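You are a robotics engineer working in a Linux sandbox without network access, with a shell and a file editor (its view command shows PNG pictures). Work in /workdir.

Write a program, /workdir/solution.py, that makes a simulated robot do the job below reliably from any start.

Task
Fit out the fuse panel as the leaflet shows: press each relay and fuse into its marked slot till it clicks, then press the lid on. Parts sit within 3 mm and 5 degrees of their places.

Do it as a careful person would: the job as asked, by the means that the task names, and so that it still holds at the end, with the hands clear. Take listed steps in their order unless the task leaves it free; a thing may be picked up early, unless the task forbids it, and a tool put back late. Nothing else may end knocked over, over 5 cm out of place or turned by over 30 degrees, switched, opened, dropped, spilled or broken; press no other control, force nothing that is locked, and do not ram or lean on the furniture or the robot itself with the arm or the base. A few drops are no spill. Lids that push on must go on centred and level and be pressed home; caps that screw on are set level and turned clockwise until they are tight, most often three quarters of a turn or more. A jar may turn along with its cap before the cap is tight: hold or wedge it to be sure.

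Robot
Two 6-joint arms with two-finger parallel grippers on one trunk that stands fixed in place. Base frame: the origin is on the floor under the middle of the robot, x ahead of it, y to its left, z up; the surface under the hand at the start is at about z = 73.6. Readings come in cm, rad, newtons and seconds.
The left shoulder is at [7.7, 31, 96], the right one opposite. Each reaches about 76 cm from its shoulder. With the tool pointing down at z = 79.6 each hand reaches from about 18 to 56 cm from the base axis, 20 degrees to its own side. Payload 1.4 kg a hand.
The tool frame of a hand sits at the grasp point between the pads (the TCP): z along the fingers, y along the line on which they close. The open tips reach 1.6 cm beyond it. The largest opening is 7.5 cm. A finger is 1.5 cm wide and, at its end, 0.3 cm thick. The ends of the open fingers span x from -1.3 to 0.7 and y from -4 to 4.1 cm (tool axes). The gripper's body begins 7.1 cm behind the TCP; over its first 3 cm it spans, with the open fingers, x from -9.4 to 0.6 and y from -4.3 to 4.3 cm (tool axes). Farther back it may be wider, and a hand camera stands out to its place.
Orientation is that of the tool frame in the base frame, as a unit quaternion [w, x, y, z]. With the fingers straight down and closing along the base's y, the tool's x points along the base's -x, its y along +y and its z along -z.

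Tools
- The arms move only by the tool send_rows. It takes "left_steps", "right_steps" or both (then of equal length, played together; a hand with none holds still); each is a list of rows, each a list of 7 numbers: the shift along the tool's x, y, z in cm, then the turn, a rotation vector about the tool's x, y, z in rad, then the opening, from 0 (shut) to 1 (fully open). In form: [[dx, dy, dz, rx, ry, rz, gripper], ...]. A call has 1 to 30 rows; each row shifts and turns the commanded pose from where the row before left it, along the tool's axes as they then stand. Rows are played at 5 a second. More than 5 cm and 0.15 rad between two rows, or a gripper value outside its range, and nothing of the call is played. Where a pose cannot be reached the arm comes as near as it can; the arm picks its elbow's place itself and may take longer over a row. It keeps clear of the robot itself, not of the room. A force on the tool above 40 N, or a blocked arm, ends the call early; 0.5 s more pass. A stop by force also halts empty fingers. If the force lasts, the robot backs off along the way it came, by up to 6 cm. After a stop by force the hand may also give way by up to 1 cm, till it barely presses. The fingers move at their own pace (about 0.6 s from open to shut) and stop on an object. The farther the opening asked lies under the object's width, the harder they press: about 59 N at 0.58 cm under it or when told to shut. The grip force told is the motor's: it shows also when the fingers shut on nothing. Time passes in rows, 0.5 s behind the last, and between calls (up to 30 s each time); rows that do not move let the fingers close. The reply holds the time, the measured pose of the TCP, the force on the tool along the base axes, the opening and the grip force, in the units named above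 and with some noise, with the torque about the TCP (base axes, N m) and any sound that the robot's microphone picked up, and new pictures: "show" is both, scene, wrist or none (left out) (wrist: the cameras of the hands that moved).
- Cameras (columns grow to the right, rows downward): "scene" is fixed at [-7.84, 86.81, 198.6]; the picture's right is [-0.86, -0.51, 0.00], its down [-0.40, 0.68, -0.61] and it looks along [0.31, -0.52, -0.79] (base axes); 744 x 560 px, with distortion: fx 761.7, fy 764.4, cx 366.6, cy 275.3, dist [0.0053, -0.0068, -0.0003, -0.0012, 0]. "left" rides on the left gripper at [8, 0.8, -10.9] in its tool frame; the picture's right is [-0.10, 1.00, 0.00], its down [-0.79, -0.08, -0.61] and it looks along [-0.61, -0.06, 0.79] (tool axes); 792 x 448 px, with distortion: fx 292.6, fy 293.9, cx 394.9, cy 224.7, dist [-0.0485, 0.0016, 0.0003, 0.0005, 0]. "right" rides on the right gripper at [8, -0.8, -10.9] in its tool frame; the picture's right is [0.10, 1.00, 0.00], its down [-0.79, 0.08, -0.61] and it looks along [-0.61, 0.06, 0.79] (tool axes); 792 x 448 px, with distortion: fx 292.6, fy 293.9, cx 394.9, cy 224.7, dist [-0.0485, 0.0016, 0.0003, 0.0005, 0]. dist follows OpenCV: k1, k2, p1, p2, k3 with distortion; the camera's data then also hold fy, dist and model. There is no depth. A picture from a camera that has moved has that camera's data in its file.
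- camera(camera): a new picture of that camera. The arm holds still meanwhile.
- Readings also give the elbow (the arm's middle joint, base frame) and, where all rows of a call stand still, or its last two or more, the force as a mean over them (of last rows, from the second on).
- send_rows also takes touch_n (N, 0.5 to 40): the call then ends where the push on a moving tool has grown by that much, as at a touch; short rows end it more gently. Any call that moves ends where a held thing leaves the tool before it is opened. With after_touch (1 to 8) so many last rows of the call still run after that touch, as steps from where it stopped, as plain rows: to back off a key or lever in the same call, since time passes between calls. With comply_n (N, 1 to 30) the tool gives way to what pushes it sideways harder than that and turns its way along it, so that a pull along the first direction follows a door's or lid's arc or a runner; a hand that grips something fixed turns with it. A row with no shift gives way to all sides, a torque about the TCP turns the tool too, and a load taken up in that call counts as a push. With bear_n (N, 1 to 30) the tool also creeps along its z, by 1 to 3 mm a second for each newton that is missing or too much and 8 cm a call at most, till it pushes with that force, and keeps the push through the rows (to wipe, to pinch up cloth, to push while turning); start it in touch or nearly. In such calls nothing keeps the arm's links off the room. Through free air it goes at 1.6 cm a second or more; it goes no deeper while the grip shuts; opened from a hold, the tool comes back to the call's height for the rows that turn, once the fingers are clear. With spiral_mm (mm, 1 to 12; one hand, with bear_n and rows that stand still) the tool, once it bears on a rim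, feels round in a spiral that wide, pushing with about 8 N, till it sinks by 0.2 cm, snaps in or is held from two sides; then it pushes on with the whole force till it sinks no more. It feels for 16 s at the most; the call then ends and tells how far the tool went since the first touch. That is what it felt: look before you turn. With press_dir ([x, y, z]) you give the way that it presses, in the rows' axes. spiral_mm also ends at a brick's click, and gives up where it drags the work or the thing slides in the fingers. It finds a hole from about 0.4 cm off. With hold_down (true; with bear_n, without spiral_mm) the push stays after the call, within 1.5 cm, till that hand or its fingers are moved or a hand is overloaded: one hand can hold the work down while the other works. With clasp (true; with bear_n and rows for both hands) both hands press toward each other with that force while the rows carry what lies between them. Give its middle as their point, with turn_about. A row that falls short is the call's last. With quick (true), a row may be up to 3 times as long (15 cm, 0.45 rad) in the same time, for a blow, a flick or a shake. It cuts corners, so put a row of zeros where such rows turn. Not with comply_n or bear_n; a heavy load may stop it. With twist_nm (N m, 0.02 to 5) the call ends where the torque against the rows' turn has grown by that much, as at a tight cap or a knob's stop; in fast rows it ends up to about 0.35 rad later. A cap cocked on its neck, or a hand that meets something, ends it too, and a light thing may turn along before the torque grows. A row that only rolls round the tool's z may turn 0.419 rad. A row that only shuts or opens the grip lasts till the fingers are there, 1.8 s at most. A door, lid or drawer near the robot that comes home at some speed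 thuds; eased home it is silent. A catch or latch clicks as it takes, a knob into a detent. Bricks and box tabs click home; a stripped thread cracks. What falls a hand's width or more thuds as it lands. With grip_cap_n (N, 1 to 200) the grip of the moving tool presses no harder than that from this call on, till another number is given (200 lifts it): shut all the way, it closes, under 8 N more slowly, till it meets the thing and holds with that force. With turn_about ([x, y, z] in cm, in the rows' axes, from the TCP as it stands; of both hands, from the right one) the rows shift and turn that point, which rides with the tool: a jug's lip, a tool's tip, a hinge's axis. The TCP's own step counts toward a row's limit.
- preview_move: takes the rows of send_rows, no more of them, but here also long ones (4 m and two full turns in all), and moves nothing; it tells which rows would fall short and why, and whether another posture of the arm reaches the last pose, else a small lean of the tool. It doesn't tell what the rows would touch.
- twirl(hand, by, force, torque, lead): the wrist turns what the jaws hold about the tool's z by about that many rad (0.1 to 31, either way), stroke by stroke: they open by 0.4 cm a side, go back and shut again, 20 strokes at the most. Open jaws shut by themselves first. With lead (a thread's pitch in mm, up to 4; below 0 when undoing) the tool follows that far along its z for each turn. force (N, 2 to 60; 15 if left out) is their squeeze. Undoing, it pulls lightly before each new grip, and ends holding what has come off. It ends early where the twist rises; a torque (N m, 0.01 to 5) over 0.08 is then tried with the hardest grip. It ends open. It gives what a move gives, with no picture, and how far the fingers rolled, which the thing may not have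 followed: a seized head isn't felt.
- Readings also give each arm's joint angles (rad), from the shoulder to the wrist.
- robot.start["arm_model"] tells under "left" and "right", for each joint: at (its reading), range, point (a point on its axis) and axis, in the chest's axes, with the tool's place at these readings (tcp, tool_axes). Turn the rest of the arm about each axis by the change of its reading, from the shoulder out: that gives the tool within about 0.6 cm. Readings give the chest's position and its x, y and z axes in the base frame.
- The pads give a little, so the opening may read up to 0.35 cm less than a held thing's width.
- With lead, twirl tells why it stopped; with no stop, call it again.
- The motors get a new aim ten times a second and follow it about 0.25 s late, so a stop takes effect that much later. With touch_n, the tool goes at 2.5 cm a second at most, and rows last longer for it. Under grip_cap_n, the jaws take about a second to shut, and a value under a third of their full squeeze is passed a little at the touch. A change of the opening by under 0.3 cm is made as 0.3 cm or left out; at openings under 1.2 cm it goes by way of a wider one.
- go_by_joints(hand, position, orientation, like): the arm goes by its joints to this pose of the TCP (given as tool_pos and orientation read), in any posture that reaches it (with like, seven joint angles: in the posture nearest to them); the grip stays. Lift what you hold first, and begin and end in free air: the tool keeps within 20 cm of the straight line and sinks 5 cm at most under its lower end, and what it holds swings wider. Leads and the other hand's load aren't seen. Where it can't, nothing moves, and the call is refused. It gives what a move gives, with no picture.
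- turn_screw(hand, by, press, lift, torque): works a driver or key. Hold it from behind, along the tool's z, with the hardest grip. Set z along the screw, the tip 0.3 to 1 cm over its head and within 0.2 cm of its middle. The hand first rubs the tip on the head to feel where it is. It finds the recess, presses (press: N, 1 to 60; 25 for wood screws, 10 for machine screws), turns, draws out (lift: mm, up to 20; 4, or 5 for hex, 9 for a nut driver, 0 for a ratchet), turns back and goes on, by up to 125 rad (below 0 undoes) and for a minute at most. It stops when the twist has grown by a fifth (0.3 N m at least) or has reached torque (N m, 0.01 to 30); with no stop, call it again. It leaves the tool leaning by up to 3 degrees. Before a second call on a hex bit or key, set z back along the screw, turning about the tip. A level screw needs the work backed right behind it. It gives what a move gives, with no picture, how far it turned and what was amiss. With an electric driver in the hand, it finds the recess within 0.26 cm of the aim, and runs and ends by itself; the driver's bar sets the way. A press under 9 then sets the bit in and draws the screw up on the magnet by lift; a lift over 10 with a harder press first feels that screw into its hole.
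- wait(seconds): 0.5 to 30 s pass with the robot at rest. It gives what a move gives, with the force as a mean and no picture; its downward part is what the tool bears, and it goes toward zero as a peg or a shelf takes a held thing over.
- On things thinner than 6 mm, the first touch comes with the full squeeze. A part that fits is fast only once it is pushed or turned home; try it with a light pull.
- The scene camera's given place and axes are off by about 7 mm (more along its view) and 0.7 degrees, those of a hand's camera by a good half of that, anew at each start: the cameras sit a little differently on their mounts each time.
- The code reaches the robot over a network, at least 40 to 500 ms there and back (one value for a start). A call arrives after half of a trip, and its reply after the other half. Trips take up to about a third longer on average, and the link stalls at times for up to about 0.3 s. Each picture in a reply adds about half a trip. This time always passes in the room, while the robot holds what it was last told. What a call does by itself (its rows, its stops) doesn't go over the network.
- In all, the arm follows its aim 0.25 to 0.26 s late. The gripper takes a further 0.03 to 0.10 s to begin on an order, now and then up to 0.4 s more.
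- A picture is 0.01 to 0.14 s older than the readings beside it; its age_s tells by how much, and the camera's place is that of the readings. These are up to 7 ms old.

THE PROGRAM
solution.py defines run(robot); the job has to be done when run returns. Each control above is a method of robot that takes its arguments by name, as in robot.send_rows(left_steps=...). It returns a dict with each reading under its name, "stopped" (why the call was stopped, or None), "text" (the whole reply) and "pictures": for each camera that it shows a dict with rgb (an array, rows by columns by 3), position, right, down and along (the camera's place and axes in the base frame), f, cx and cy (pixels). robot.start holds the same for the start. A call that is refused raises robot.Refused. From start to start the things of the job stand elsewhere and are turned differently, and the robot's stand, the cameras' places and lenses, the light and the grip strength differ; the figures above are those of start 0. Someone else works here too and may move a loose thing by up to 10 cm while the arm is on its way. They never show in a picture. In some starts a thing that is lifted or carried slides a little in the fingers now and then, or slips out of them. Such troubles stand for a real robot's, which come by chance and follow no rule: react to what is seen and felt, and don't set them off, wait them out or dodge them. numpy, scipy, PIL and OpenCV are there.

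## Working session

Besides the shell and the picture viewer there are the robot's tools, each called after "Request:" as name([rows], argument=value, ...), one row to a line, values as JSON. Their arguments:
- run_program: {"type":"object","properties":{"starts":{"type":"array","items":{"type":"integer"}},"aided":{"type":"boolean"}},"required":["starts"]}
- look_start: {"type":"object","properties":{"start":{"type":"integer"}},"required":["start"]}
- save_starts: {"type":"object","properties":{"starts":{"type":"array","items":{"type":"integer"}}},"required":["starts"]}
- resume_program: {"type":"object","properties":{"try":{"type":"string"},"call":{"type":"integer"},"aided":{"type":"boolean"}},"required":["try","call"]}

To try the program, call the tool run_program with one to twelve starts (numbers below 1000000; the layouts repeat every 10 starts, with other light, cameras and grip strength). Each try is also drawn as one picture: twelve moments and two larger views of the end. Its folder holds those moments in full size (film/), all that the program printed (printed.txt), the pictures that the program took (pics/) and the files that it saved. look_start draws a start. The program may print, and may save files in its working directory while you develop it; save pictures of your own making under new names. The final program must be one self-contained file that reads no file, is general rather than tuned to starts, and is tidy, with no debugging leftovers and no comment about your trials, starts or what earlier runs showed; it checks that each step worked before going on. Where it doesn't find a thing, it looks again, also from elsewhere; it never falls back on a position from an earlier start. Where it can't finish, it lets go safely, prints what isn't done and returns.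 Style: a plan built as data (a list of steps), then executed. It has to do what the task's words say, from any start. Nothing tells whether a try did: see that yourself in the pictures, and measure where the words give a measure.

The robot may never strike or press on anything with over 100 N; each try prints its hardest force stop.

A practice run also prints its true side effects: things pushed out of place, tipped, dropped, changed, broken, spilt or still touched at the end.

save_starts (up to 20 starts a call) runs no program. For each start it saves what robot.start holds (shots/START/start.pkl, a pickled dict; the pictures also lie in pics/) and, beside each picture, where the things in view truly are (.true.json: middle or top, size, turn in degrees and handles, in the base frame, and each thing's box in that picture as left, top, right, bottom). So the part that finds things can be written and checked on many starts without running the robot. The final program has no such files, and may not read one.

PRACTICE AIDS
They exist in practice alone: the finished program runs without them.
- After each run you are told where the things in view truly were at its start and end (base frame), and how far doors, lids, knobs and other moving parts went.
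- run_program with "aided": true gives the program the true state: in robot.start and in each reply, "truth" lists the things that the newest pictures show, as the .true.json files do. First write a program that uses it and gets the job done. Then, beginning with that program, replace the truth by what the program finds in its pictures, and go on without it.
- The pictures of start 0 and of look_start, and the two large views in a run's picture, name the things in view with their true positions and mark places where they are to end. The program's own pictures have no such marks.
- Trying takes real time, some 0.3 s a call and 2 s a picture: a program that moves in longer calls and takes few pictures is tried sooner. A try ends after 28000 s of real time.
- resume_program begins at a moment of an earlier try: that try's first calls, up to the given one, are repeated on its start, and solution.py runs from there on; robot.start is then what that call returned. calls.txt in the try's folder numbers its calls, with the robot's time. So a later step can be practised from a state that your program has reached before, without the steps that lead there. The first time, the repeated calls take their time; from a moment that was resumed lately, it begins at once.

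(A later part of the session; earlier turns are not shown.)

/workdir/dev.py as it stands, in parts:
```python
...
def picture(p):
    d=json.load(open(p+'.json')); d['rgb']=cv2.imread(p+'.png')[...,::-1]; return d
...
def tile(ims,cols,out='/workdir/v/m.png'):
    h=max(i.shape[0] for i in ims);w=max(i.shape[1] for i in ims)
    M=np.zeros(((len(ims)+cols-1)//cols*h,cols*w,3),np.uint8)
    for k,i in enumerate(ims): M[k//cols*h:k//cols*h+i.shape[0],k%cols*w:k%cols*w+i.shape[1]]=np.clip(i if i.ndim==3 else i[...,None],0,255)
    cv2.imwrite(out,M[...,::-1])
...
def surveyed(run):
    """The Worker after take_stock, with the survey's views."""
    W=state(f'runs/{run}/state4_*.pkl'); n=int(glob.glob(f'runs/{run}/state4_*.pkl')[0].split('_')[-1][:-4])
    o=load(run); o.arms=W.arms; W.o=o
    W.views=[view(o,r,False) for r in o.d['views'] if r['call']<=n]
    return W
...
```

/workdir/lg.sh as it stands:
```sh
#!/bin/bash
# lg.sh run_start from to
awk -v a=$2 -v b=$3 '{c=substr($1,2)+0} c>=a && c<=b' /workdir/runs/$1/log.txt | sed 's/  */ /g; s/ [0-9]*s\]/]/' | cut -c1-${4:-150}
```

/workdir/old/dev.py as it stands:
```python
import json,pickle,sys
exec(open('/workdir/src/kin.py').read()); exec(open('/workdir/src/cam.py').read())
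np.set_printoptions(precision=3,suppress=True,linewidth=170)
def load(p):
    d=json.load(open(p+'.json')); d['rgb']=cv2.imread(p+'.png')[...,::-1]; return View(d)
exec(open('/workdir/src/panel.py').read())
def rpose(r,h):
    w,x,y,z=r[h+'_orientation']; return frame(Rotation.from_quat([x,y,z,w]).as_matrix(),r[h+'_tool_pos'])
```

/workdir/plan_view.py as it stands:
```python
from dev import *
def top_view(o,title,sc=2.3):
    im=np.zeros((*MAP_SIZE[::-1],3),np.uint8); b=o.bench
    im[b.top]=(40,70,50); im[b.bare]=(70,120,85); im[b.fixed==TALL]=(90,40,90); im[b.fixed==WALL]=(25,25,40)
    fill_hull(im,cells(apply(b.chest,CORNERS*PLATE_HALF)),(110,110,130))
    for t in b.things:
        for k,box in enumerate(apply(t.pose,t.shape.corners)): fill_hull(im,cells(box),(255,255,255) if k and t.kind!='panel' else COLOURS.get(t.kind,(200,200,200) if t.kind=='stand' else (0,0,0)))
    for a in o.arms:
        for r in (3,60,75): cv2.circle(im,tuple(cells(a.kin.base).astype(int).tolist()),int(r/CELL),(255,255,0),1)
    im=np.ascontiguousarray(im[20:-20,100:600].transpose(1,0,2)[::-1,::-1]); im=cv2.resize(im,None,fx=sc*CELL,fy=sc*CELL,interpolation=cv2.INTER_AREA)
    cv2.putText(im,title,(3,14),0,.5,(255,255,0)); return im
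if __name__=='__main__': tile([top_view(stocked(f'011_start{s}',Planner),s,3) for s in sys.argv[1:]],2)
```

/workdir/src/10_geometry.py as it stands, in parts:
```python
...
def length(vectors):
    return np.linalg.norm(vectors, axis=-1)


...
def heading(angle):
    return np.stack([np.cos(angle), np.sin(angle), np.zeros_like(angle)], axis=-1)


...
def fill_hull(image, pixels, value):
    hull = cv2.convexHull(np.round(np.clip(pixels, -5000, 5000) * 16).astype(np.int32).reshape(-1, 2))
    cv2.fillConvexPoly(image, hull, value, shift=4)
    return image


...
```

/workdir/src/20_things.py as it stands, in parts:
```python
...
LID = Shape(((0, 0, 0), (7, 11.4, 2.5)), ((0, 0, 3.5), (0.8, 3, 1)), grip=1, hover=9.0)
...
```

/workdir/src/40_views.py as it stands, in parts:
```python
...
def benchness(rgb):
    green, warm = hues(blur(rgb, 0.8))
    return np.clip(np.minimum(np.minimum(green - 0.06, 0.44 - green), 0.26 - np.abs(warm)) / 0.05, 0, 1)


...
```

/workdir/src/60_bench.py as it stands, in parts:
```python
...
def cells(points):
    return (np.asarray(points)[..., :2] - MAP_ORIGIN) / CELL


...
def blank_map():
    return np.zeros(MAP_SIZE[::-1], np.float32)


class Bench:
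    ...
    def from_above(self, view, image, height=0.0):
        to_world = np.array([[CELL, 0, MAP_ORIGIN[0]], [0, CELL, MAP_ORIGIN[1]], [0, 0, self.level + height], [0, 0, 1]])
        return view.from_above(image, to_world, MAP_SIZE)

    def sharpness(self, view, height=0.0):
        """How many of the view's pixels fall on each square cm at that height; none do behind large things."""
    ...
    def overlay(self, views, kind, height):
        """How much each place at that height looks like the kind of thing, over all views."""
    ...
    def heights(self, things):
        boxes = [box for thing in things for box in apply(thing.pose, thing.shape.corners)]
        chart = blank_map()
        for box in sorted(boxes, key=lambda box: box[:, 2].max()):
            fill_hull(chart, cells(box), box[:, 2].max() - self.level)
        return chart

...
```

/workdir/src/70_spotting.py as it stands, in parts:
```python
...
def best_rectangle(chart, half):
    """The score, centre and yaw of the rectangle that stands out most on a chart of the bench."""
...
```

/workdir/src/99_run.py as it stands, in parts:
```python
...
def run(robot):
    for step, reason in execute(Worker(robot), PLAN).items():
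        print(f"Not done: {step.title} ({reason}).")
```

```bash
cd /workdir && bash lg.sh 029_start12 0 4 170; bash lg.sh 029_start12 30 100 150 | grep -v "spot.* [12]$"; bash lg.sh 029_start12 236 250 170| head -20
```

```text
[0] STEP 4 bring the parts within reach
[0] SETBACK the left arm has no free way
[4] spot 30 A [0.82 2.2 0.37] [79.09 10.07 75.57] 0
[4] spot 30 A [0.63 0.86 0. ] [77.35 10.61 76.57] 1
[4] spot 30 A [0.49 0.93 0.01] [77.12 9.62 76.57] 1
[4] spot 30 A [0.64 1.04 0. ] [78.15 10.42 76.17] 2
[4] spot 30 A [0.56 1.08 0. ] [77.97 9.32 76.17] 2
 File "solution.py", line 2250, in run
 for step, reason in execute(W, plan).items(): print(f"Not done: {step.title} ({reason}).")
 ~~~~~~~^^^^^^^^^
 File "solution.py", line 2120, in execute
 step.action(worker, *step.arguments)
 ~~~~~~~~~~~^^^^^^^^^^^^^^^^^^^^^^^^^
 File "solution.py", line 2244, in act
 try: getattr(W, step.action.__name__)(*a)
 ~~~~~~~~~~~~~~~~~~~~~~~~~~~~~~~~^^^^
 File "solution.py", line 2040, in gather
 self.persist(next_move, 3 * ATTEMPTS)
 ~~~~~~~~~~~~^^^^^^^^^^^^^^^^^^^^^^^^^
 File "solution.py", line 1982, in persist
 self.make(move)
 ~~~~~~~~~^^^^^^
 File "solution.py", line 2163, in new
 r = old(*a, **k)
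 File "solution.py", line 1991, in make
 getattr(self, move.action)(move)
 ~~~~~~~~~~~~~~~~~~~~~~~~~~^^^^^^
 File "solution.py", line 1775, in carry
 self.pick(move)
 ~~~~~~~~~^^^^^^
 File "solution.py", line 2163, in new
 r = old(*a, **k)
 File "solution.py", line 1742, in pick
 view = self.grip(move)
 File "solution.py", line 1710, in grip
 self.approach(move, grip_width(shape) + finger_room(thing), shape.hover)
 ~~~~~~~~~~~~~^^^^^^^^^^^^^^^^^^^^^^^^^^^^^^^^^^^^^^^^^^^^^^^^^^^^^^^^^^^
 File "solution.py", line 1688, in approach
 self.confirm(move.thing, self.hover(move.arm, move.thing.pose @ move.grasp, height))
 ~~~~~~~~~~^^^^^^^^^^^^^^^^^^^^^^^^^^^^^^^^^^^^^^^^^^^^^^^^
 File "solution.py", line 1679, in hover
 self.travel(arm, arm.kin.solve(goal), still=1, show="wrist")
 ~~~~~~~~~~~^^^^^^^^^^^^^^^^^^^^^^^^^^^^^^^^^^^^^^^^^^^^^^^^^
 File "solution.py", line 1080, in travel
 arm.follow(arm.reading_at(postures), **options)
 ~~~~~~~~~~^^^^^^^^^^^^^^^^^^^^^^^^^^^^^^^^^^^^^
 File "solution.py", line 418, in follow
 self.play([*timed, *[corners[-1]] * still], **options)
 ~~~~~~~~~^^^^^^^^^^^^^^^^^^^^^^^^^^^^^^^^^^^^^^^^^^^^^
 File "solution.py", line 2163, in new
 r = old(*a, **k)
 File "solution.py", line 386, in play
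 self.take(self.robot.send_rows(**{f"{self.name}_steps": rows}, **(options if last else {})))
 ~~~~~~~~~~~~~~~~~~~~^^^^^^^^^^^^^^^^^^^^^^^^^^^^^^^^^^^^^^^^^^^^^^^^^^^^^^^^^^^^^
 File "solution.py", line 2145, in send_rows
 def send_rows(s, **kw): return s.note(kw, s.r.send_rows(**kw))
 ~~~~~~^^^^^^^^^^^^^^^^^^^^^^^^^
 File "solution.py", line 2151, in note
 if os.path.exists('/workdir/STOP') or r['clock'] > s.start['clock'] + float(OPT.get('cap', 2400)) or len(SETBACKS) > int(OPT.get('setbacks', 20)): raise KeyboardInterrup
 ^^^^^^^^^^^^^^^^^^^^^^^
KeyboardInterrupt

[35] snap 35 [ 0.01 0.35 0.13 -18.7 -0.01 -0.04] 0.82
[35] MOVE drag 50 A left 18.1 lean 29 29 [77.35 19.26 75.57] [74.17 22.44 75.57] rest 0
[37] snap 36 [ 0.02 -0.01 -1. -4.2 -0.03 -0.07] 0.56
[37] snap 36 [-0.01 -0.07 -0.23 -9.77 -0. -0. ] 0.24
[38] settled [-0.11 0.06 0. -0.3 -0.26 0.27]
[43] snap 43 [-0. 0.2 -0.18 22.67 0. 0.01] 0.14
[43] snap 43 [ 0. -0.37 -1.01 5.91 -0.01 -0.05] 0.46
[43] SETBACK the 50 A is not where it was
[47] SETBACK the left arm has no free way
[47] spot 50 A [0.79 2.06 0.35] [75.57 22.06 75.57] 0
[47] MOVE drag 50 A left 17.3 lean 25 25 [75.57 22.06 75.57] [73.8 23.83 75.57] rest 0
[49] snap 48 [ 0.01 -0.6 0.14 5.27 0. 0. ] 0.29
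[49] snap 48 [ 0. 0.36 0.45 0.58 0.01 -0.01] 0.40
[49] SETBACK the 50 A is not where it was
[55] spot 50 A [0.84 1.94 0.34] [75.59 22.38 75.57] 0
[55] MOVE drag 50 A left 17.2 lean 25 25 X [75.59 22.38 75.57] [73.43 23.63 75.57] rest 0
[57] snap 56 [ 0. 0.02 0.19 0.14 0. -0.01] 0.17
[57] snap 56 [-0. -0.35 0.14 -4.13 -0. -0. ] 0.12
[58] settled [ 0.01 0.18 -0.05 -0.46 0.27 0.33]
[63] snap 63 [ 0. 0.47 0.09 15.86 0. -0. ] 0.05
[63] snap 63 [-0. -0.15 -0.19 -1.78 0. 0. ] 0.05
[63] SETBACK the 50 A is not where it was
[68] spot 50 A [0.89 1.82 0.17] [72.79 22.79 75.57] 0
[68] MOVE drag 50 A left 17.5 lean 25 25 X [72.79 22.79 75.57] [76.41 36.32 75.57] rest 0
[70] snap 69 [ 0.01 -0.11 -0.09 -0.07 0.08 0.03] 0.59
[70] snap 69 [-0. -0.28 -0.36 -3.57 0. -0. ] 0.35
[72] settled [ 0. 0.14 0.08 -0.13 -0.01 0.04]
[78] snap 78 [-0. 0.05 -0.5 -4.21 -0.01 0. ] 0.17
[78] snap 78 [ 0. 0.48 0.24 12.67 -0. -0.01] 0.17
[78] SETBACK the 50 A is not where it was
[83] spot 50 A [0.85 2.15 0.35] [77.7 35.42 75.57] 0
[83] MOVE drag 50 A left 17.3 lean 25 25 X [77.7 35.42 75.57] [70.7 47.54 75.57] rest 0
[85] snap 84 [ 0.02 0.69 -0.93 -0.91 -0.01 -0.03] 0.74
[88] settled [-0.1 0.11 -0.1 0.17 -0.12 0.06]
[94] snap 94 [ 0.01 0.86 0.5 -1.2 -0. 0.01] 0.40
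[94] snap 94 [-0. -0.35 0.39 0.99 -0. -0. ] 0.32
[94] MOVE drag 50 A left 8.4 lean 25 25 [71.7 46.72 75.57] [57.7 46.72 75.57] rest 0
[96] snap 95 [ 0. -0.1 -0.17 -8.93 -0. 0. ] 0.08
[96] snap 95 [-0. 0.02 0.38 2.53 -0. -0. ] 0.17
[96] SETBACK the 50 A is not where it was
[236] snap 236 [ 0. 0.41 -0.18 -1.05 -0.01 0.01] 0.83
[236] MOVE carry lid left 6.6 lean 34 34 [43.72 26.25 77.62] [42. 26. 77.62] rest 0
[238] snap 237 [-0.09 -0.28 -0. -0. 0.01 0.13] 0.62
[241] settled [-0.14 -0.08 -0.1 0.07 0.04 -0.36]
[243] picked 5.94 [-0.05 0. -0.16 0. -0.04 0. ]
[249] MOVE rake lid right 4.6 lean 57 -33 X [41.77 26.07 77.62] [ 78.84 -11.52 86.31] rest 0
[249] SETBACK the left arm has no free way
[249] MOVE rake lid right 4.9 lean 64 -26 X [41.77 26.07 77.62] [ 78.84 -11.52 86.31] rest 0
[249] SETBACK the left arm has no free way
[249] MOVE rake lid right 5.4 lean 53 -37 X [41.77 26.07 77.62] [ 78.84 -11.52 86.31] rest 0
[249] SETBACK the left arm has no free way
[249] MOVE rake lid right 6.6 lean 61 -29 X [41.77 26.07 77.62] [ 78.84 -11.52 86.31] rest 0
[249] SETBACK the left arm has no free way
[249] MOVE carry lid left 6.6 lean 34 34 [41.77 26.07 77.62] [42. 26. 77.62] rest 0
```

```bash
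cd /workdir && bash lg.sh 029_start80 150 275 140 | grep -v "settled"
```

```text
[155] snap 155 [ 0. -0.22 -0.26 0.85 0.08 0.05] 0.68
[155] MOVE drag 20 A left 6.9 lean 20 20 X [64.96 1.35 75.28] [51.44 -2.27 75.28] rest 0
[158] snap 157 [ 0.01 -0.09 0.07 -2.14 0.01 0.02] 0.78
[165] snap 165 [0. 0.15 0.04 2.27 0. 0. ] 0.25
[165] snap 165 [ -0. 0.21 0.16 -12.17 0. 0. ] 0.24
[165] SETBACK the 20 A is not where it was
[171] spot 20 A [0.46 0.68 0.02] [56.28 -1.88 75.28] 0
[171] spot 20 A [0.86 1.94 0.11] [55.26 -1.52 76.28] 1
[171] spot 20 A [0.71 1.52 0. ] [55.59 -1.47 75.88] 2
[171] MOVE topple 20 A right 1.2 lean 14 14 [55.26 -1.52 76.28] [58.55 -0.68 76.28] rest 1
[173] snap 172 [-0.03 -0. 0.07 0.04 -0.83 0.01] 0.63
[180] spot 20 A [0.88 1.93 0.32] [56.94 -1.22 75.28] 0
[180] spot 20 A [0.6 0.94 0.08] [56.23 -0.64 76.28] 1
[180] spot 20 A [0.58 0.8 0. ] [56.72 -1.09 75.88] 2
[180] spot 20 A [0.34 0.66 0. ] [55.55 -1.6 75.88] 2
[180] MOVE drag lid right 8.2 lean 20 20 [ 67.74 -73.96 77.33] [ 65.4 -73.96 77.33] rest 0
[183] snap 182 [ 0. -0.26 -0. 0.05 0. -0.14] 0.13
[183] SETBACK the lid is not where it was
[188] spot lid [0.48 0.64 0. ] [ 70.52 -69.46 77.33] 0
[188] MOVE drag lid right 9.3 lean 25 25 X [ 70.52 -69.46 77.33] [ 68.27 -68.85 77.33] rest 0
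[191] snap 190 [-0.24 0.18 0. 0.01 -0.01 0.82] 0.09
[191] SETBACK the lid is not where it was
[196] spot lid [0.53 0.8 0.09] [ 72.13 -67.31 77.33] 0
[196] MOVE drag lid right 9.1 lean 25 25 X [ 72.13 -67.31 77.33] [ 70.11 -66.14 77.33] rest 0
[198] snap 197 [0. 0. 0. 0. 0. 0.] 0.00
[198] SETBACK the lid is not where it was
[203] spot lid [0.58 0.75 0. ] [ 71.01 -75.2 77.33] 0
[203] MOVE drag lid right 8.7 lean 25 25 [ 71.01 -75.2 77.33] [ 68.99 -74.03 77.33] rest 0
[205] snap 204 [ 0.16 -0.86 0.01 0.02 0. -1.21] 0.11
[205] SETBACK the lid is not where it was
[210] spot lid [0.5 0.65 0. ] [ 70.64 -69.05 77.33] 0
[210] MOVE drag lid right 9.8 lean 29 29 X [ 70.64 -69.05 77.33] [ 68.31 -69.05 77.33] rest 0
[212] snap 211 [-0.03 0.17 0. 0. -0. 0.06] 0.00
[212] SETBACK the lid is not where it was
[217] spot lid [0.47 0.58 0. ] [ 70.83 -74.77 77.33] 0
[217] MOVE drag lid right 8.8 lean 25 25 [ 70.83 -74.77 77.33] [ 68.81 -73.6 77.33] rest 0
[219] snap 218 [ 0.13 0.07 -0. 0. 0.01 0.16] 0.05
[219] SETBACK the lid is not where it was
[224] spot lid [0.45 0.75 0.08] [ 71.3 -75.18 77.33] 0
[224] MOVE drag lid right 9.1 lean 25 25 [ 71.3 -75.18 77.33] [ 69.28 -74.01 77.33] rest 0
[226] snap 225 [ 0.35 -1.32 0.02 0.08 0. 0.14] 0.12
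[236] spot lid [0.54 0.76 0.15] [ 46.1 -85.89 77.33] 0
[236] MOVE drag lid right 7.1 lean 37 37 X [ 46.1 -85.89 77.33] [ 44.33 -84.13 77.33] rest 0
[238] snap 237 [-0.34 0.36 -0.01 -0.02 -0. 0.11] 0.02
[238] SETBACK the lid is not where it was
[244] spot lid [0.62 0.93 0. ] [ 41.57 -88.74 77.33] 0
[244] MOVE drag lid right 8.4 lean 14 14 X [ 41.57 -88.74 77.33] [ 40.97 -86.48 77.33] rest 0
[246] snap 245 [-0.04 0.05 -0. 0.01 0.01 0.84] 0.62
[254] spot lid [0.62 1.16 0.04] [ 40.75 -87.53 77.33] 0
[254] MOVE drag lid right 7.9 lean 11 11 X [ 40.75 -87.53 77.33] [ 39.58 -85.5 77.33] rest 0
[256] snap 255 [ 0.05 -0.04 -0. -0. -0.03 -0.07] 0.69
[264] spot lid [0.71 1.21 0.05] [ 39.5 -86.22 77.33] 0
[264] MOVE drag lid right 7.3 lean 37 37 [ 39.5 -86.22 77.33] [ 38.33 -84.2 77.33] rest 0
[266] snap 265 [ 0.08 0.16 -0. -0.03 0.02 -1.37] 0.71
[275] spot lid [0.67 1.16 0.05] [ 38.75 -85.01 77.33] 0
[275] MOVE carry lid right 8.2 lean 53 53 [ 38.75 -85.01 77.33] [ 16. -82. 77.33] rest 0
```

```bash
cd /workdir && sed -i 's/c>=a && c<=b/\/^\\[\/ \&\& c>=a \&\& c<=b/' lg.sh && cat src/70_spotting.py src/40_views.py; bash lg.sh 029_start80 0 52 140 | grep "spot \(lid\|stand\)\|calib"
```

```text
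# ---------------------------------------------------------------- telling things in pictures

# The ranges of hue (degrees), saturation and brightness (the bench's is 1) of a thing's upper face.
PALE = (None, (-1, 0.22), (1.15, 9))
LOOKS = {
    "stand": PALE, "lid": (None, (-1, 0.45), (-1, 1.0)), "FAN": PALE, "MAIN": PALE,
    "PUMP": ((11, 27), (0.27, 0.82), (0.85, 2.6)),
    "20 A": ((42, 70), (0.27, 2), (1.3, 9)), "30 A": ((108, 142), (0.3, 2), (1.3, 9)),
    "40 A": ((18, 42), (0.27, 2), (1.6, 9)), "50 A": ((-15, 11), (0.27, 2), (1.1, 9)),
    "60 A": ((192, 232), (0.22, 2), (1.0, 9)),
}


def inside(values, bounds, softness):
    return np.clip(np.minimum(values - bounds[0], bounds[1] - values) / softness + 0.5, 0, 1)


def likeness(view, kind):
    """How much each pixel looks like the upper face of that kind of thing."""
    rgb = blur(view.rgb, 0.7)
    hue, saturation, bright = cv2.split(cv2.cvtColor(rgb, cv2.COLOR_RGB2HSV))
    hue_range, saturations, brightnesses = LOOKS[kind]
    tint = inside((hue + 60) % 360 - 60, hue_range, 5) if hue_range else inside(hues(rgb)[0], (-0.1, 0.075), 0.04)
    return tint * inside(saturation, saturations, 0.1) * inside(bright / view.brightness, brightnesses, 0.3)


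def best_rectangle(chart, half):
    """The score, centre and yaw of the rectangle that stands out most on a chart of the bench."""
    left, top, width, height = cv2.boundingRect((chart > 0.3).astype(np.uint8))
    best = 0.0, np.zeros(2), 0.0
    if width:
        radius = int((length(half) + 1) / CELL)
        points = grid(*[np.arange(-radius, radius + 1) * CELL] * 2)[:, ::-1]
        for yaw in np.arange(0, np.pi, 0.4 / length(half)):
            beyond = (np.abs(points @ rot(yaw * UP)[:2, :2]) - half).max(axis=1).reshape(2 * radius + 1, -1)
            core, ring = inside(beyond, (-99, 0), CELL), inside(beyond, (0.1, 0.7), CELL)
            scores = cv2.filter2D(chart[top:top + height, left:left + width], -1, core / core.sum() - 0.8 * ring / ring.sum(),
                                  borderType=cv2.BORDER_CONSTANT)
            _, score, _, cell = cv2.minMaxLoc(scores)
            if score > best[0]:
                best = score, MAP_ORIGIN + CELL * np.add(cell, (left, top)), yaw
    return best


def level_spread(pose, shift=1.0, turn=0.3):
    """How far a thing that lies on a level top may be off, along its own axes."""
    up = pose[2, :3] ** 2
    return np.concatenate([0.04 + shift * (1 - up), 0.005 + turn * up])


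def face_rims(view, box, local):
    """For each face of a box that shows well: points on its rim, the ways out from them, and its colour."""
    middle, half = box
    eye = inverse(local)[:3, 3] - middle
    for axis in range(3):
        normal, u, v = np.roll(np.eye(3), -axis, axis=0)
        centre = middle + normal * half * np.sign(eye[axis])
        ways = np.repeat([u, -u, v, -v], 9, axis=0)
        points = centre + (ways + np.cross(normal, ways) * np.tile(np.linspace(-0.8, 0.8, 9), 4)[:, None]) * half
        pixels = view.pixels(apply(local, points))
        if abs(eye[axis]) > half[axis] and min(cv2.minAreaRect(pixels.astype(np.float32))[1]) > 6:
            inner = view.pixels(apply(local, centre + 0.6 * (points - centre)))
            shown = sample(view.clear, inner) > 0
            if shown.sum() > 5:
                yield points, ways, np.tile(np.median(sample(view.rgb, inner)[shown], axis=0), (len(points), 1))


def snap(view, box, guess, spread, reach=0.45, held=False):
    """The pose near the guess at which the box's edges lie on those in the picture, and the share of them that do."""
    rgb, state, share = blur(view.rgb, 0.6), np.zeros(7), 0.0
    prior = np.diag(np.append(spread, 0.4) ** -2.0)
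    for narrowing in (1, 0.7, 0.4, 0.2, 0):
        local = inverse(view.pose) @ nudge(guess, state[:6])
        faces = list(face_rims(view, box, local))
        if not faces:
            return guess, 0.0
        points, ways, colours = (np.vstack(column) for column in zip(*faces))
        pixels = view.pixels(apply(local, points))
        along = view.pixels(apply(local, points + 0.01 * (np.abs(points - box[0]) < 0.9 * box[1]))) - pixels
        across = unit(along[:, ::-1] * [1, -1])
        across *= np.sign(((view.pixels(apply(local, points + 0.01 * ways)) - pixels) * across).sum(axis=1))[:, None]
        width = max(2.0, narrowing * reach * view.lens[0, 0] / max(local[2, 3], 8))
        offsets = np.arange(-width - 2, width + 0.6, 0.5)
        profile = sample(rgb, pixels[:, None] + offsets[:, None] * across[:, None])
        own = np.exp(-(length(profile - colours[:, None]) / (14 + 0.25 * length(colours))[:, None]) ** 2)
        slope = length(profile[:, 5:] - profile[:, 3:-2])
        offsets = offsets[4:-1]
        worth = np.sqrt(slope) * own[:, :-5] * np.exp(-(offsets / width) ** 2 / 2)
        near = np.abs(offsets - offsets[worth.argmax(axis=1), None]) < 1.1
        misses = np.average(offsets * near, axis=1, weights=near * slope ** 3 + 1e-9)
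        strength = worth.max(axis=1) ** 2
        shown = sample(np.ones_like(view.clear) if held else view.clear, pixels + 1.5 * across) > 0
        trials = nudge(local, 1e-3 * np.eye(6))
        jacobian = np.column_stack([*((view.pixels(apply(trials, points)) - pixels) * across).sum(axis=-1) * 1e3, np.ones(len(points))])
        misses, step = misses - state[6], np.zeros(7)
        for tolerance in (width, width / 2, width / 3):
            weights = shown * strength / (strength + 8) / (1 + ((misses - jacobian @ step) / tolerance) ** 2) ** 2
            step = np.linalg.solve(jacobian.T * weights @ jacobian + prior, jacobian.T * weights @ misses - prior @ state)
        state += step
        share = (shown & (strength > 3) & (np.abs(misses - jacobian @ step) < 1)).sum() / max(shown.sum(), 0.7 * len(points))
    return nudge(guess, state[:6]), share


def blade_evidence(view, shape, pose):
    """How clearly blades stand out from their background where that pose would have them."""
    local = inverse(view.pose) @ pose
    body = cv2.convexHull(view.pixels(apply(local, shape.corners[0] * 1.08)).astype(np.float32))
    contrasts, in_front = [], inverse(local)[2, 3] < -shape.half[2]
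    for (centre, half), depth in product(shape.boxes[1:], (-0.6, -0.2, 0.2)):
        cut = view.pixels(apply(local, centre + half * grid([-1, 1], [-1, 1], [depth])))
        middle = cut.mean(axis=0)
        across = unit((view.pixels(apply(local, centre + half * UP)) - middle)[::-1] * [1, -1])
        width = np.abs((cut - middle) @ across).max()
        line = middle + np.outer([-width - 2, width + 2, *np.linspace(-0.8, 0.8, 5) * width], across)
        if sample(view.clear, line).all() and (in_front or cv2.pointPolygonTest(body, middle.tolist(), False) < 0):
            colours = sample(view.rgb, line).astype(float)
            apart = length(colours[2:, None] - colours[:2]).min(axis=1) / view.brightness
            contrasts.append(np.tanh(0.75 * np.median(apart) if abs(pose[2, 0]) > 0.7 else length(apart) / 3))
    return sum(contrasts) / (len(contrasts) + 3)


def edge_field(view):
    """The edges in a picture as vectors of twice their angle, much the same in any light."""
    rgb = blur(view.rgb, 0.9) + 5
    down, right = np.gradient(rgb, axis=(0, 1))
    field = ((right + 1j * down) ** 2).sum(axis=2)
    field /= np.sqrt(np.abs(field) * (blur(np.abs(field), 2.5) + 0.001 * blur(rgb.mean(axis=2), 4) ** 2)) + 1e-6
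    return np.dstack([field.real, field.imag]).astype(np.float32)


class Imprint:
    """The edges of a held thing in the hand's camera, by which a slide between the pads shows."""

    def __init__(self, view, shape, hold):
        pose, corners = view.tool @ hold, shape.corners + 0.08 * CORNERS
        pixels = np.argwhere(fill_hull(np.zeros_like(view.clear), view.project(apply(pose, corners)), 1) & view.clear)
        camera = inverse(pose) @ view.pose
        rays = np.insert(pixels[:, ::-1], 2, 1, axis=1) @ (camera[:3, :3] @ np.linalg.inv(view.lens)).T
        walls = (corners[:, [0, -1], None] - camera[:3, 3]) / rays
        enter, leave = walls.min(axis=1).max(axis=-1), walls.max(axis=1).min(axis=-1)
        points = camera[:3, 3] + rays * np.where(enter < leave, enter, 99).min(axis=0)[:, None] - shape.grip[0]
        marks = edge_field(view)[tuple(pixels.T)] * (length(points) < 6)[:, None]
        strongest = np.argsort(-length(marks))[:600:2]
        self.points, self.marks = points[strongest] @ hold[:3, :3].T, marks[strongest]
        self.pivot, self.width = apply(hold, shape.grip[0]), view.width

    def slide(self, view):
        """How the thing has moved in the tool's frame, or None if it has not."""
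        across = np.cross(unit(self.pivot - (inverse(view.tool) @ view.pose)[:3, 3]), [0, 1, 0])
        shift, aside, turn = grid(np.arange(-1, 1, 0.025), [-0.04, 0, 0.04], np.arange(-0.24, 0.25, 0.02)).T
        trials = frame(rot(np.outer(turn, [0, 1, 0])), self.pivot + np.outer(shift, across) + np.outer(aside, [0, 1, 0]))
        found = sample(edge_field(view), view.project(apply(view.tool @ trials, self.points)))
        scores = (found * self.marks).sum(axis=(1, 2)) / ((self.marks ** 2).sum() + 1) - 0.1 * np.hypot(shift, 3 * turn)
        if scores[(np.abs(shift) < 0.06) & (np.abs(turn) < 0.025)].max() > max(scores.max() - 0.04, 0.18):
            return None
        return trials[scores.argmax()] @ frame(origin=-self.pivot)
# ---------------------------------------------------------------- pictures


def camera_pose(picture):
    axes = np.column_stack([picture["right"], picture["down"], picture["along"]])
    return frame(rot(rotvec(axes)), picture["position"])


def hues(rgb):
    """How green and how warm colours are, whatever their brightness."""
    red, green, blue = np.moveaxis(np.asarray(rgb, np.float32), -1, 0)
    bright = np.maximum(np.maximum(red, green), blue) + 8
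    return (green - (red + blue) / 2) / bright, (red - blue) / bright


def benchness(rgb):
    green, warm = hues(blur(rgb, 0.8))
    return np.clip(np.minimum(np.minimum(green - 0.06, 0.44 - green), 0.26 - np.abs(warm)) / 0.05, 0, 1)


class View:
    """A hand camera's picture, freed of lens distortion and colour cast, with the gripper masked out."""

    def __init__(self, picture, arm):
        raw = np.ascontiguousarray(picture["rgb"], np.uint8)
        self.size = raw.shape[1::-1]
        self.lens = np.array([[picture["f"], 0, picture["cx"]],
                              [0, picture.get("fy", picture["f"]), picture["cy"]], [0, 0, 1]], float)
        distortion = np.array(picture.get("dist", np.zeros(5)), float)
        maps = cv2.initUndistortRectifyMap(self.lens, distortion, None, self.lens, self.size, cv2.CV_32FC1)
        self.rgb = self.balanced(cv2.remap(raw, *maps, cv2.INTER_CUBIC, borderMode=cv2.BORDER_REPLICATE))
        coarse = self.rgb[::4, ::4]
        self.brightness = np.median(np.append(coarse[benchness(coarse) > 0.9, 1], 85))
        self.arm, self.trail, self.width = arm, arm.trail, arm.width
        self.joints = arm.nominal.solve(camera_pose(picture) @ inverse(arm.nominal_mount))
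        self.sighting = None
        self.correct()

    def correct(self):
        """Takes over what is known by now of the arm's errors."""
        self.pose = self.arm.camera(self.joints, self.trail, self.arm.errors)
        self.tool = self.pose @ inverse(self.arm.mount)
        rail = max(4.6, self.width / 2 + 2.6)
        body = np.vstack([grid([-9.4, 0.6], [-5, 5], [-10, -7]), grid([0.6], [-rail, rail], [-6.4, -7])])
        self.clear = np.ones(self.size[::-1], np.uint8)
        for piece in finger_outline(self.width, -1), finger_outline(self.width, 1), body:
            fill_hull(self.clear, self.project(apply(self.tool, (piece[:, None] + 0.12 * CORNERS).reshape(-1, 3))), 0)

    @staticmethod
    def balanced(rgb):
        """The bench is neither warm nor cool, and grey things are not green."""
        small = cv2.resize(rgb, None, fx=0.25, fy=0.25, interpolation=cv2.INTER_AREA).astype(float)
        green, warm = hues(small)
        bench = (green > 0.11) & (np.abs(warm) < 0.3)
        cast = np.median(np.log((small[bench, 0] + 1) / (small[bench, 2] + 1))) if bench.sum() > 100 else 0
        gains = np.exp([-cast / 2, 0, cast / 2])
        green, warm = hues(small * gains)
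        grey = (np.abs(green) < 0.08) & (np.abs(warm) < 0.15) & (small[..., 1] > 25)
        gains[1] -= np.percentile(green[grey], 40) if grey.sum() > 100 else 0
        return cv2.transform(rgb, np.diag(gains))

    def pixels(self, local):
        point = np.asarray(local) @ self.lens.T
        return point[..., :2] / np.maximum(point[..., 2:], 0.5)

    def project(self, points):
        return self.pixels(apply(inverse(self.pose), points))

    def from_above(self, image, to_world, size):
        """The image as it falls on a plane; to_world takes the plane's pixels to points."""
        warp = self.lens @ inverse(self.pose)[:3] @ to_world
        flat = cv2.warpPerspective(image, warp, size, flags=cv2.INTER_LINEAR | cv2.WARP_INVERSE_MAP)
        flat[np.add.outer(warp[2, 1] * np.arange(size[1]), warp[2, 0] * np.arange(size[0])) + warp[2, 2] < 1] = 0
        return flat
[5] calib [2, 2] [ 53.76 -46.33 78.74] [-38.6] rms [0.08 0.03 0.04 0.08 0.11 0.08]
[17] calib [2, 6] [ 53.92 -46.13 78.95] [-38.47] rms [0.07 0.03 0.05 0.07 0.1 0.09]
[37] calib [12, 15] [ 53.92 -46.47 78.83] [-38.75] rms [0.07 0.05 0.08 0.06 0.14 0.08]
[37] spot stand [0.86 1.76 0.02] [ 71.45 -22.02 75.73] 0
[37] spot stand [0.77 1.42 0.03] [ 29.03 -65.39 75.73] 0
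[37] spot lid [0.52 0.61 0. ] [ 67.74 -73.96 77.33] 0
```

```bash
cd /workdir && cat > /tmp/a.py <<'E'
from plan_view import *
W=surveyed('029_start80'); b=W.bench
tv=top_view(W,'80',3)
b.things=[W.panel]
def orient(im): 
    im=np.ascontiguousarray(np.swapaxes(im[20:-20,100:600],0,1)[::-1,::-1]); return cv2.resize(im,None,fx=.75,fy=.75,interpolation=cv2.INTER_AREA)
tot=0;wt=1e-3
for v in W.views:
    w=b.sharpness(v,5)**1.5; tot=tot+w[...,None]*b.from_above(v,v.rgb.astype(np.float32),5); wt=wt+w[...,None]
tile([tv,orient(tot/wt),orient(255*b.overlay(W.views,'lid',5)),cv2.resize(picture('runs/029_start80/pics/000_scene')['rgb'],(500,375))],2)
E
python3 - < /tmp/a.py
```

```text
(no output)
```

View /workdir/v/m.png

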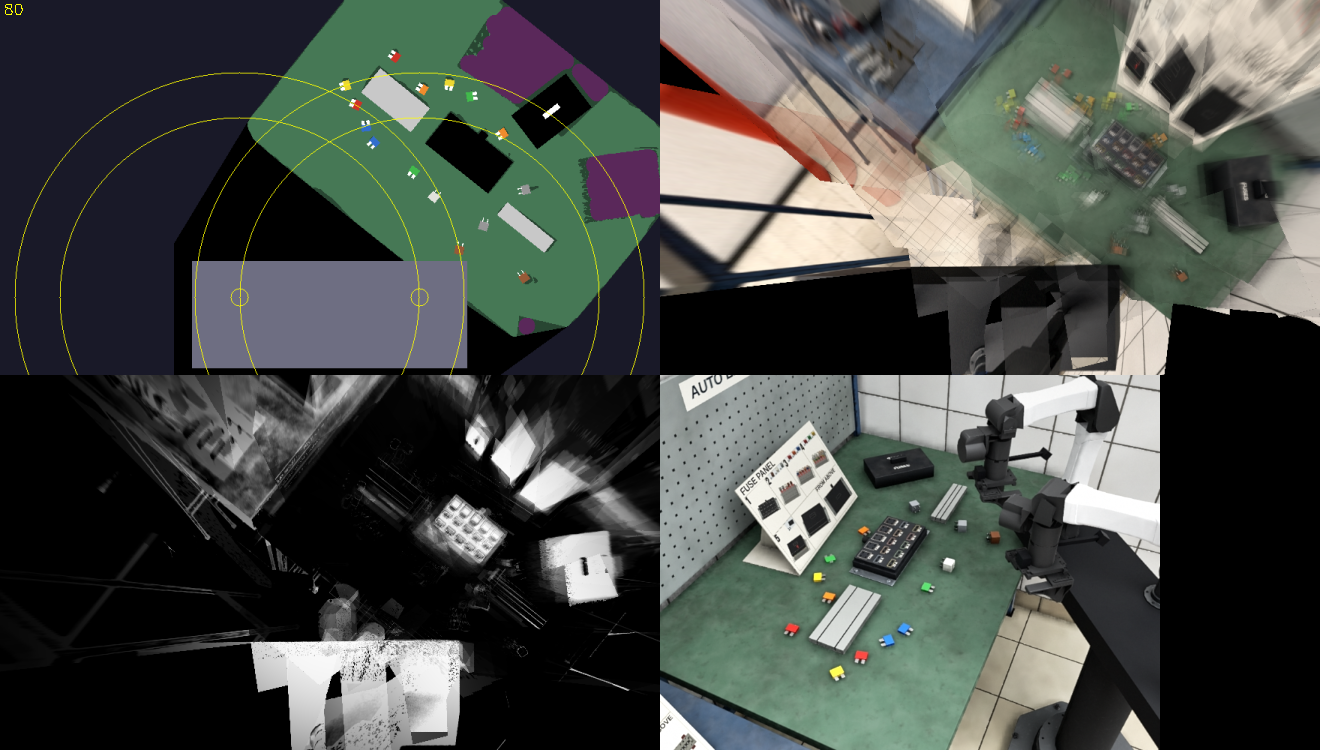

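```bash
cd /workdir && ls runs/*/state4_*.pkl | grep -v state4_0.pkl | tr '\n' ' '; cat > /tmp/a.py <<'E'
from dev import *
from multiprocessing import Pool
cv2.setNumThreads(1)
def f(run):
    try: W=surveyed(run)
    except Exception as e: return print(run,'ERR',e)
    b=W.bench; lid=[t for t in b.things if t.shape is LID][0]; b.things=[W.panel]+[t for t in b.things if t.kind=='stand']
    p=lid.place if '80' not in run[-2:] else np.array([41,-89,0])
    area=b.top&(b.inland>0)&(b.heights(b.things)==0)
    near=fill_hull(blank_map(),cells(p+19*heading(np.arange(12)*.52)),1)>0
    votes=sum(b.from_above(v,cv2.erode(benchness(v.rgb),np.ones((2,2))))*b.sharpness(v) for v in W.views)
    top,low=b.overlay(W.views,'lid',5),b.overlay(W.views,'lid',0)
    out=''
    for ch in (top,np.minimum(top,low),top*(votes<4),np.minimum(top,low)*(votes<4)):
        s,c,y=best_rectangle(ch*area*near,LID.half[:2]); s2=best_rectangle(ch*area*~near,LID.half[:2])[0]
        out+=f' | {s:.2f} {s2:.2f} ({length(c-p[:2]):.1f})'
    print(run,out,flush=True)
runs=sorted({f.split('/')[1] for f in glob.glob('runs/02*/state4_*.pkl') if 'state4_0' not in f})
with Pool(2) as p: p.map(f,runs,1)
E
timeout 570 python3 - < /tmp/a.py
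```

```text
runs/012_start0/state4_37.pkl runs/012_start7/state4_38.pkl runs/016_start9/state4_37.pkl runs/019_start11/state4_40.pkl runs/019_start14/state4_37.pkl runs/019_start18/state4_38.pkl runs/019_start19/state4_37.pkl runs/019_start2/state4_37.pkl runs/019_start20/state4_38.pkl runs/019_start43/state4_37.pkl runs/019_start5/state4_39.pkl runs/019_start57/state4_37.pkl runs/019_start6/state4_37.pkl runs/020_start0/state4_99.pkl runs/020_start1/state4_99.pkl runs/020_start11/state4_99.pkl runs/020_start12/state4_99.pkl runs/020_start14/state4_99.pkl runs/020_start15/state4_99.pkl runs/020_start2/state4_99.pkl runs/020_start20/state4_99.pkl runs/020_start3/state4_99.pkl runs/020_start4/state4_99.pkl runs/020_start45/state4_99.pkl runs/020_start5/state4_99.pkl runs/021_start14/state4_37.pkl runs/021_start15/state4_40.pkl runs/021_start16/state4_37.pkl runs/021_start18/state4_39.pkl runs/021_start19/state4_36.pkl runs/021_start3/state4_38.pkl runs/021_start45/state4_40.pkl runs/021_start6/state4_37.pkl runs/021_start7/state4_38.pkl runs/021_start9/state4_37.pkl runs/025_start21/state4_38.pkl runs/025_start22/state4_40.pkl runs/025_start25/state4_39.pkl runs/025_start30/state4_40.pkl runs/025_start38/state4_38.pkl runs/025_start4/state4_35.pkl runs/025_start57/state4_37.pkl runs/025_start64/state4_37.pkl runs/025_start79/state4_41.pkl runs/025_start83/state4_37.pkl runs/028_start15/state4_38.pkl runs/028_start16/state4_36.pkl runs/028_start19/state4_36.pkl runs/028_start22/state4_39.pkl runs/028_start25/state4_38.pkl runs/028_start4/state4_35.pkl runs/028_start43/state4_38.pkl runs/028_start64/state4_37.pkl runs/028_start79/state4_34.pkl runs/028_start83/state4_37.pkl runs/029_start28/state4_36.pkl runs/029_start8/state4_37.pkl runs/029_start80/state4_37.pkl 020_start0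  | 0.53 0.47 (0.4) | 0.61 0.28 (1.1) | 0.47 0.49 (2.5) | 0.45 0.28 (2.5)
020_start1  | 0.66 0.43 (0.2) | 0.63 0.22 (0.4) | 0.60 0.38 (1.6) | 0.54 0.22 (1.6)
020_start12  | 0.55 0.50 (0.3) | 0.67 0.26 (0.8) | 0.49 0.50 (2.7) | 0.46 0.28 (2.7)
020_start11  | 0.62 0.46 (0.6) | 0.60 0.24 (0.3) | 0.41 0.47 (0.7) | 0.37 0.25 (0.7)
020_start15  | 0.60 0.43 (0.4) | 0.79 0.22 (0.4) | 0.72 0.44 (0.9) | 0.69 0.26 (0.9)
020_start14  | 0.57 0.49 (0.4) | 0.66 0.29 (0.1) | 0.56 0.45 (1.5) | 0.52 0.31 (1.5)
020_start2  | 0.56 0.48 (0.5) | 0.66 0.26 (0.8) | 0.42 0.49 (1.4) | 0.39 0.26 (1.4)
020_start20  | 0.51 0.44 (0.5) | 0.59 0.22 (1.3) | 0.55 0.46 (2.2) | 0.53 0.23 (2.2)
020_start3  | 0.68 0.41 (0.6) | 0.66 0.27 (0.2) | 0.48 0.43 (1.8) | 0.45 0.28 (1.3)
020_start4  | 0.55 0.42 (0.2) | 0.64 0.23 (0.3) | 0.60 0.43 (1.3) | 0.56 0.23 (1.3)
020_start45  | 0.58 0.45 (0.5) | 0.70 0.23 (0.4) | 0.66 0.43 (0.8) | 0.62 0.24 (0.8)
020_start5  | 0.67 0.43 (0.3) | 0.76 0.22 (0.2) | 0.64 0.46 (1.1) | 0.60 0.23 (1.1)
021_start14  | 0.57 0.48 (0.4) | 0.66 0.29 (0.1) | 0.57 0.45 (1.2) | 0.53 0.32 (1.2)
021_start15  | 0.61 0.43 (0.3) | 0.78 0.23 (0.3) | 0.72 0.43 (0.8) | 0.69 0.23 (0.8)
021_start18  | 0.68 0.40 (0.2) | 0.70 0.20 (0.4) | 0.48 0.43 (0.5) | 0.44 0.19 (0.5)
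021_start16  | 0.57 0.50 (0.1) | 0.34 0.59 (5.8) | 0.50 0.59 (7.4) | 0.35 0.54 (6.1)
021_start19  | 0.55 0.47 (0.4) | 0.59 0.23 (0.5) | 0.46 0.45 (1.6) | 0.43 0.21 (1.6)
021_start3  | 0.67 0.40 (0.5) | 0.66 0.27 (0.0) | 0.45 0.43 (2.0) | 0.41 0.29 (1.7)
021_start45  | 0.57 0.46 (0.5) | 0.70 0.24 (0.3) | 0.67 0.42 (0.8) | 0.62 0.24 (0.8)
021_start6  | 0.59 0.43 (0.3) | 0.69 0.27 (0.7) | 0.60 0.45 (1.7) | 0.56 0.29 (1.7)
021_start7  | 0.62 0.45 (0.5) | 0.67 0.25 (0.3) | 0.47 0.44 (1.4) | 0.44 0.23 (1.4)
021_start9  | 0.53 0.47 (0.2) | 0.59 0.27 (0.5) | 0.28 0.45 (1.6) | 0.26 0.24 (1.6)
025_start21  | 0.57 0.44 (0.6) | 0.61 0.23 (0.5) | 0.51 0.45 (1.2) | 0.47 0.24 (1.2)
025_start22  | 0.60 0.46 (0.5) | 0.67 0.24 (0.5) | 0.41 0.47 (2.1) | 0.38 0.24 (2.1)
025_start25  | 0.58 0.44 (0.4) | 0.72 0.26 (0.6) | 0.72 0.46 (0.6) | 0.67 0.26 (0.6)
025_start30  | 0.54 0.47 (0.3) | 0.62 0.29 (0.5) | 0.57 0.49 (1.8) | 0.52 0.29 (1.8)
025_start38  | 0.61 0.44 (0.2) | 0.72 0.26 (0.3) | 0.64 0.46 (1.1) | 0.61 0.29 (1.1)
025_start4  | 0.54 0.41 (0.4) | 0.63 0.23 (0.4) | 0.59 0.41 (1.3) | 0.56 0.23 (1.3)
025_start57  | 0.57 0.42 (0.5) | 0.56 0.23 (0.3) | 0.32 0.41 (1.9) | 0.29 0.22 (1.9)
025_start64  | 0.59 0.44 (0.5) | 0.54 0.25 (0.3) | 0.46 0.45 (1.6) | 0.41 0.24 (1.6)
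025_start79  | 0.73 0.41 (0.1) | 0.74 0.23 (0.6) | 0.63 0.43 (1.4) | 0.59 0.22 (1.4)
025_start83  | 0.63 0.50 (0.9) | 0.62 0.26 (0.6) | 0.43 0.51 (0.9) | 0.40 0.28 (1.8)
028_start15  | 0.60 0.44 (0.3) | 0.79 0.21 (0.2) | 0.72 0.45 (0.8) | 0.69 0.22 (0.8)
028_start16  | 0.56 0.50 (0.2) | 0.34 0.59 (5.5) | 0.51 0.60 (4.8) | 0.35 0.55 (6.5)
028_start19  | 0.55 0.46 (0.5) | 0.58 0.22 (0.5) | 0.45 0.45 (1.7) | 0.42 0.21 (1.7)
028_start22  | 0.62 0.46 (0.5) | 0.67 0.25 (0.6) | 0.39 0.47 (1.9) | 0.36 0.26 (1.9)
028_start25  | 0.57 0.45 (0.3) | 0.74 0.25 (0.6) | 0.71 0.46 (0.6) | 0.67 0.25 (0.6)
028_start4  | 0.57 0.43 (0.2) | 0.65 0.23 (0.8) | 0.58 0.43 (1.4) | 0.55 0.23 (1.4)
028_start43  | 0.63 0.44 (0.3) | 0.71 0.29 (0.6) | 0.61 0.47 (1.1) | 0.56 0.27 (1.1)
028_start64  | 0.58 0.44 (0.6) | 0.53 0.25 (0.7) | 0.44 0.44 (1.6) | 0.40 0.24 (1.6)
028_start79  | 0.63 0.45 (0.3) | 0.64 0.25 (0.8) | 0.55 0.45 (2.3) | 0.51 0.25 (2.3)
028_start83  | 0.65 0.51 (0.6) | 0.65 0.26 (0.5) | 0.44 0.51 (0.5) | 0.42 0.26 (1.7)
029_start28  | 0.46 0.42 (0.3) | 0.60 0.25 (4.7) | 0.46 0.44 (5.2) | 0.45 0.27 (5.2)
029_start8  | 0.50 0.45 (0.5) | 0.61 0.27 (0.6) | 0.39 0.47 (0.8) | 0.37 0.27 (0.8)
029_start80  | 0.51 0.52 (1.2) | 0.58 0.30 (0.4) | 0.55 0.51 (2.2) | 0.53 0.30 (2.2)
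```

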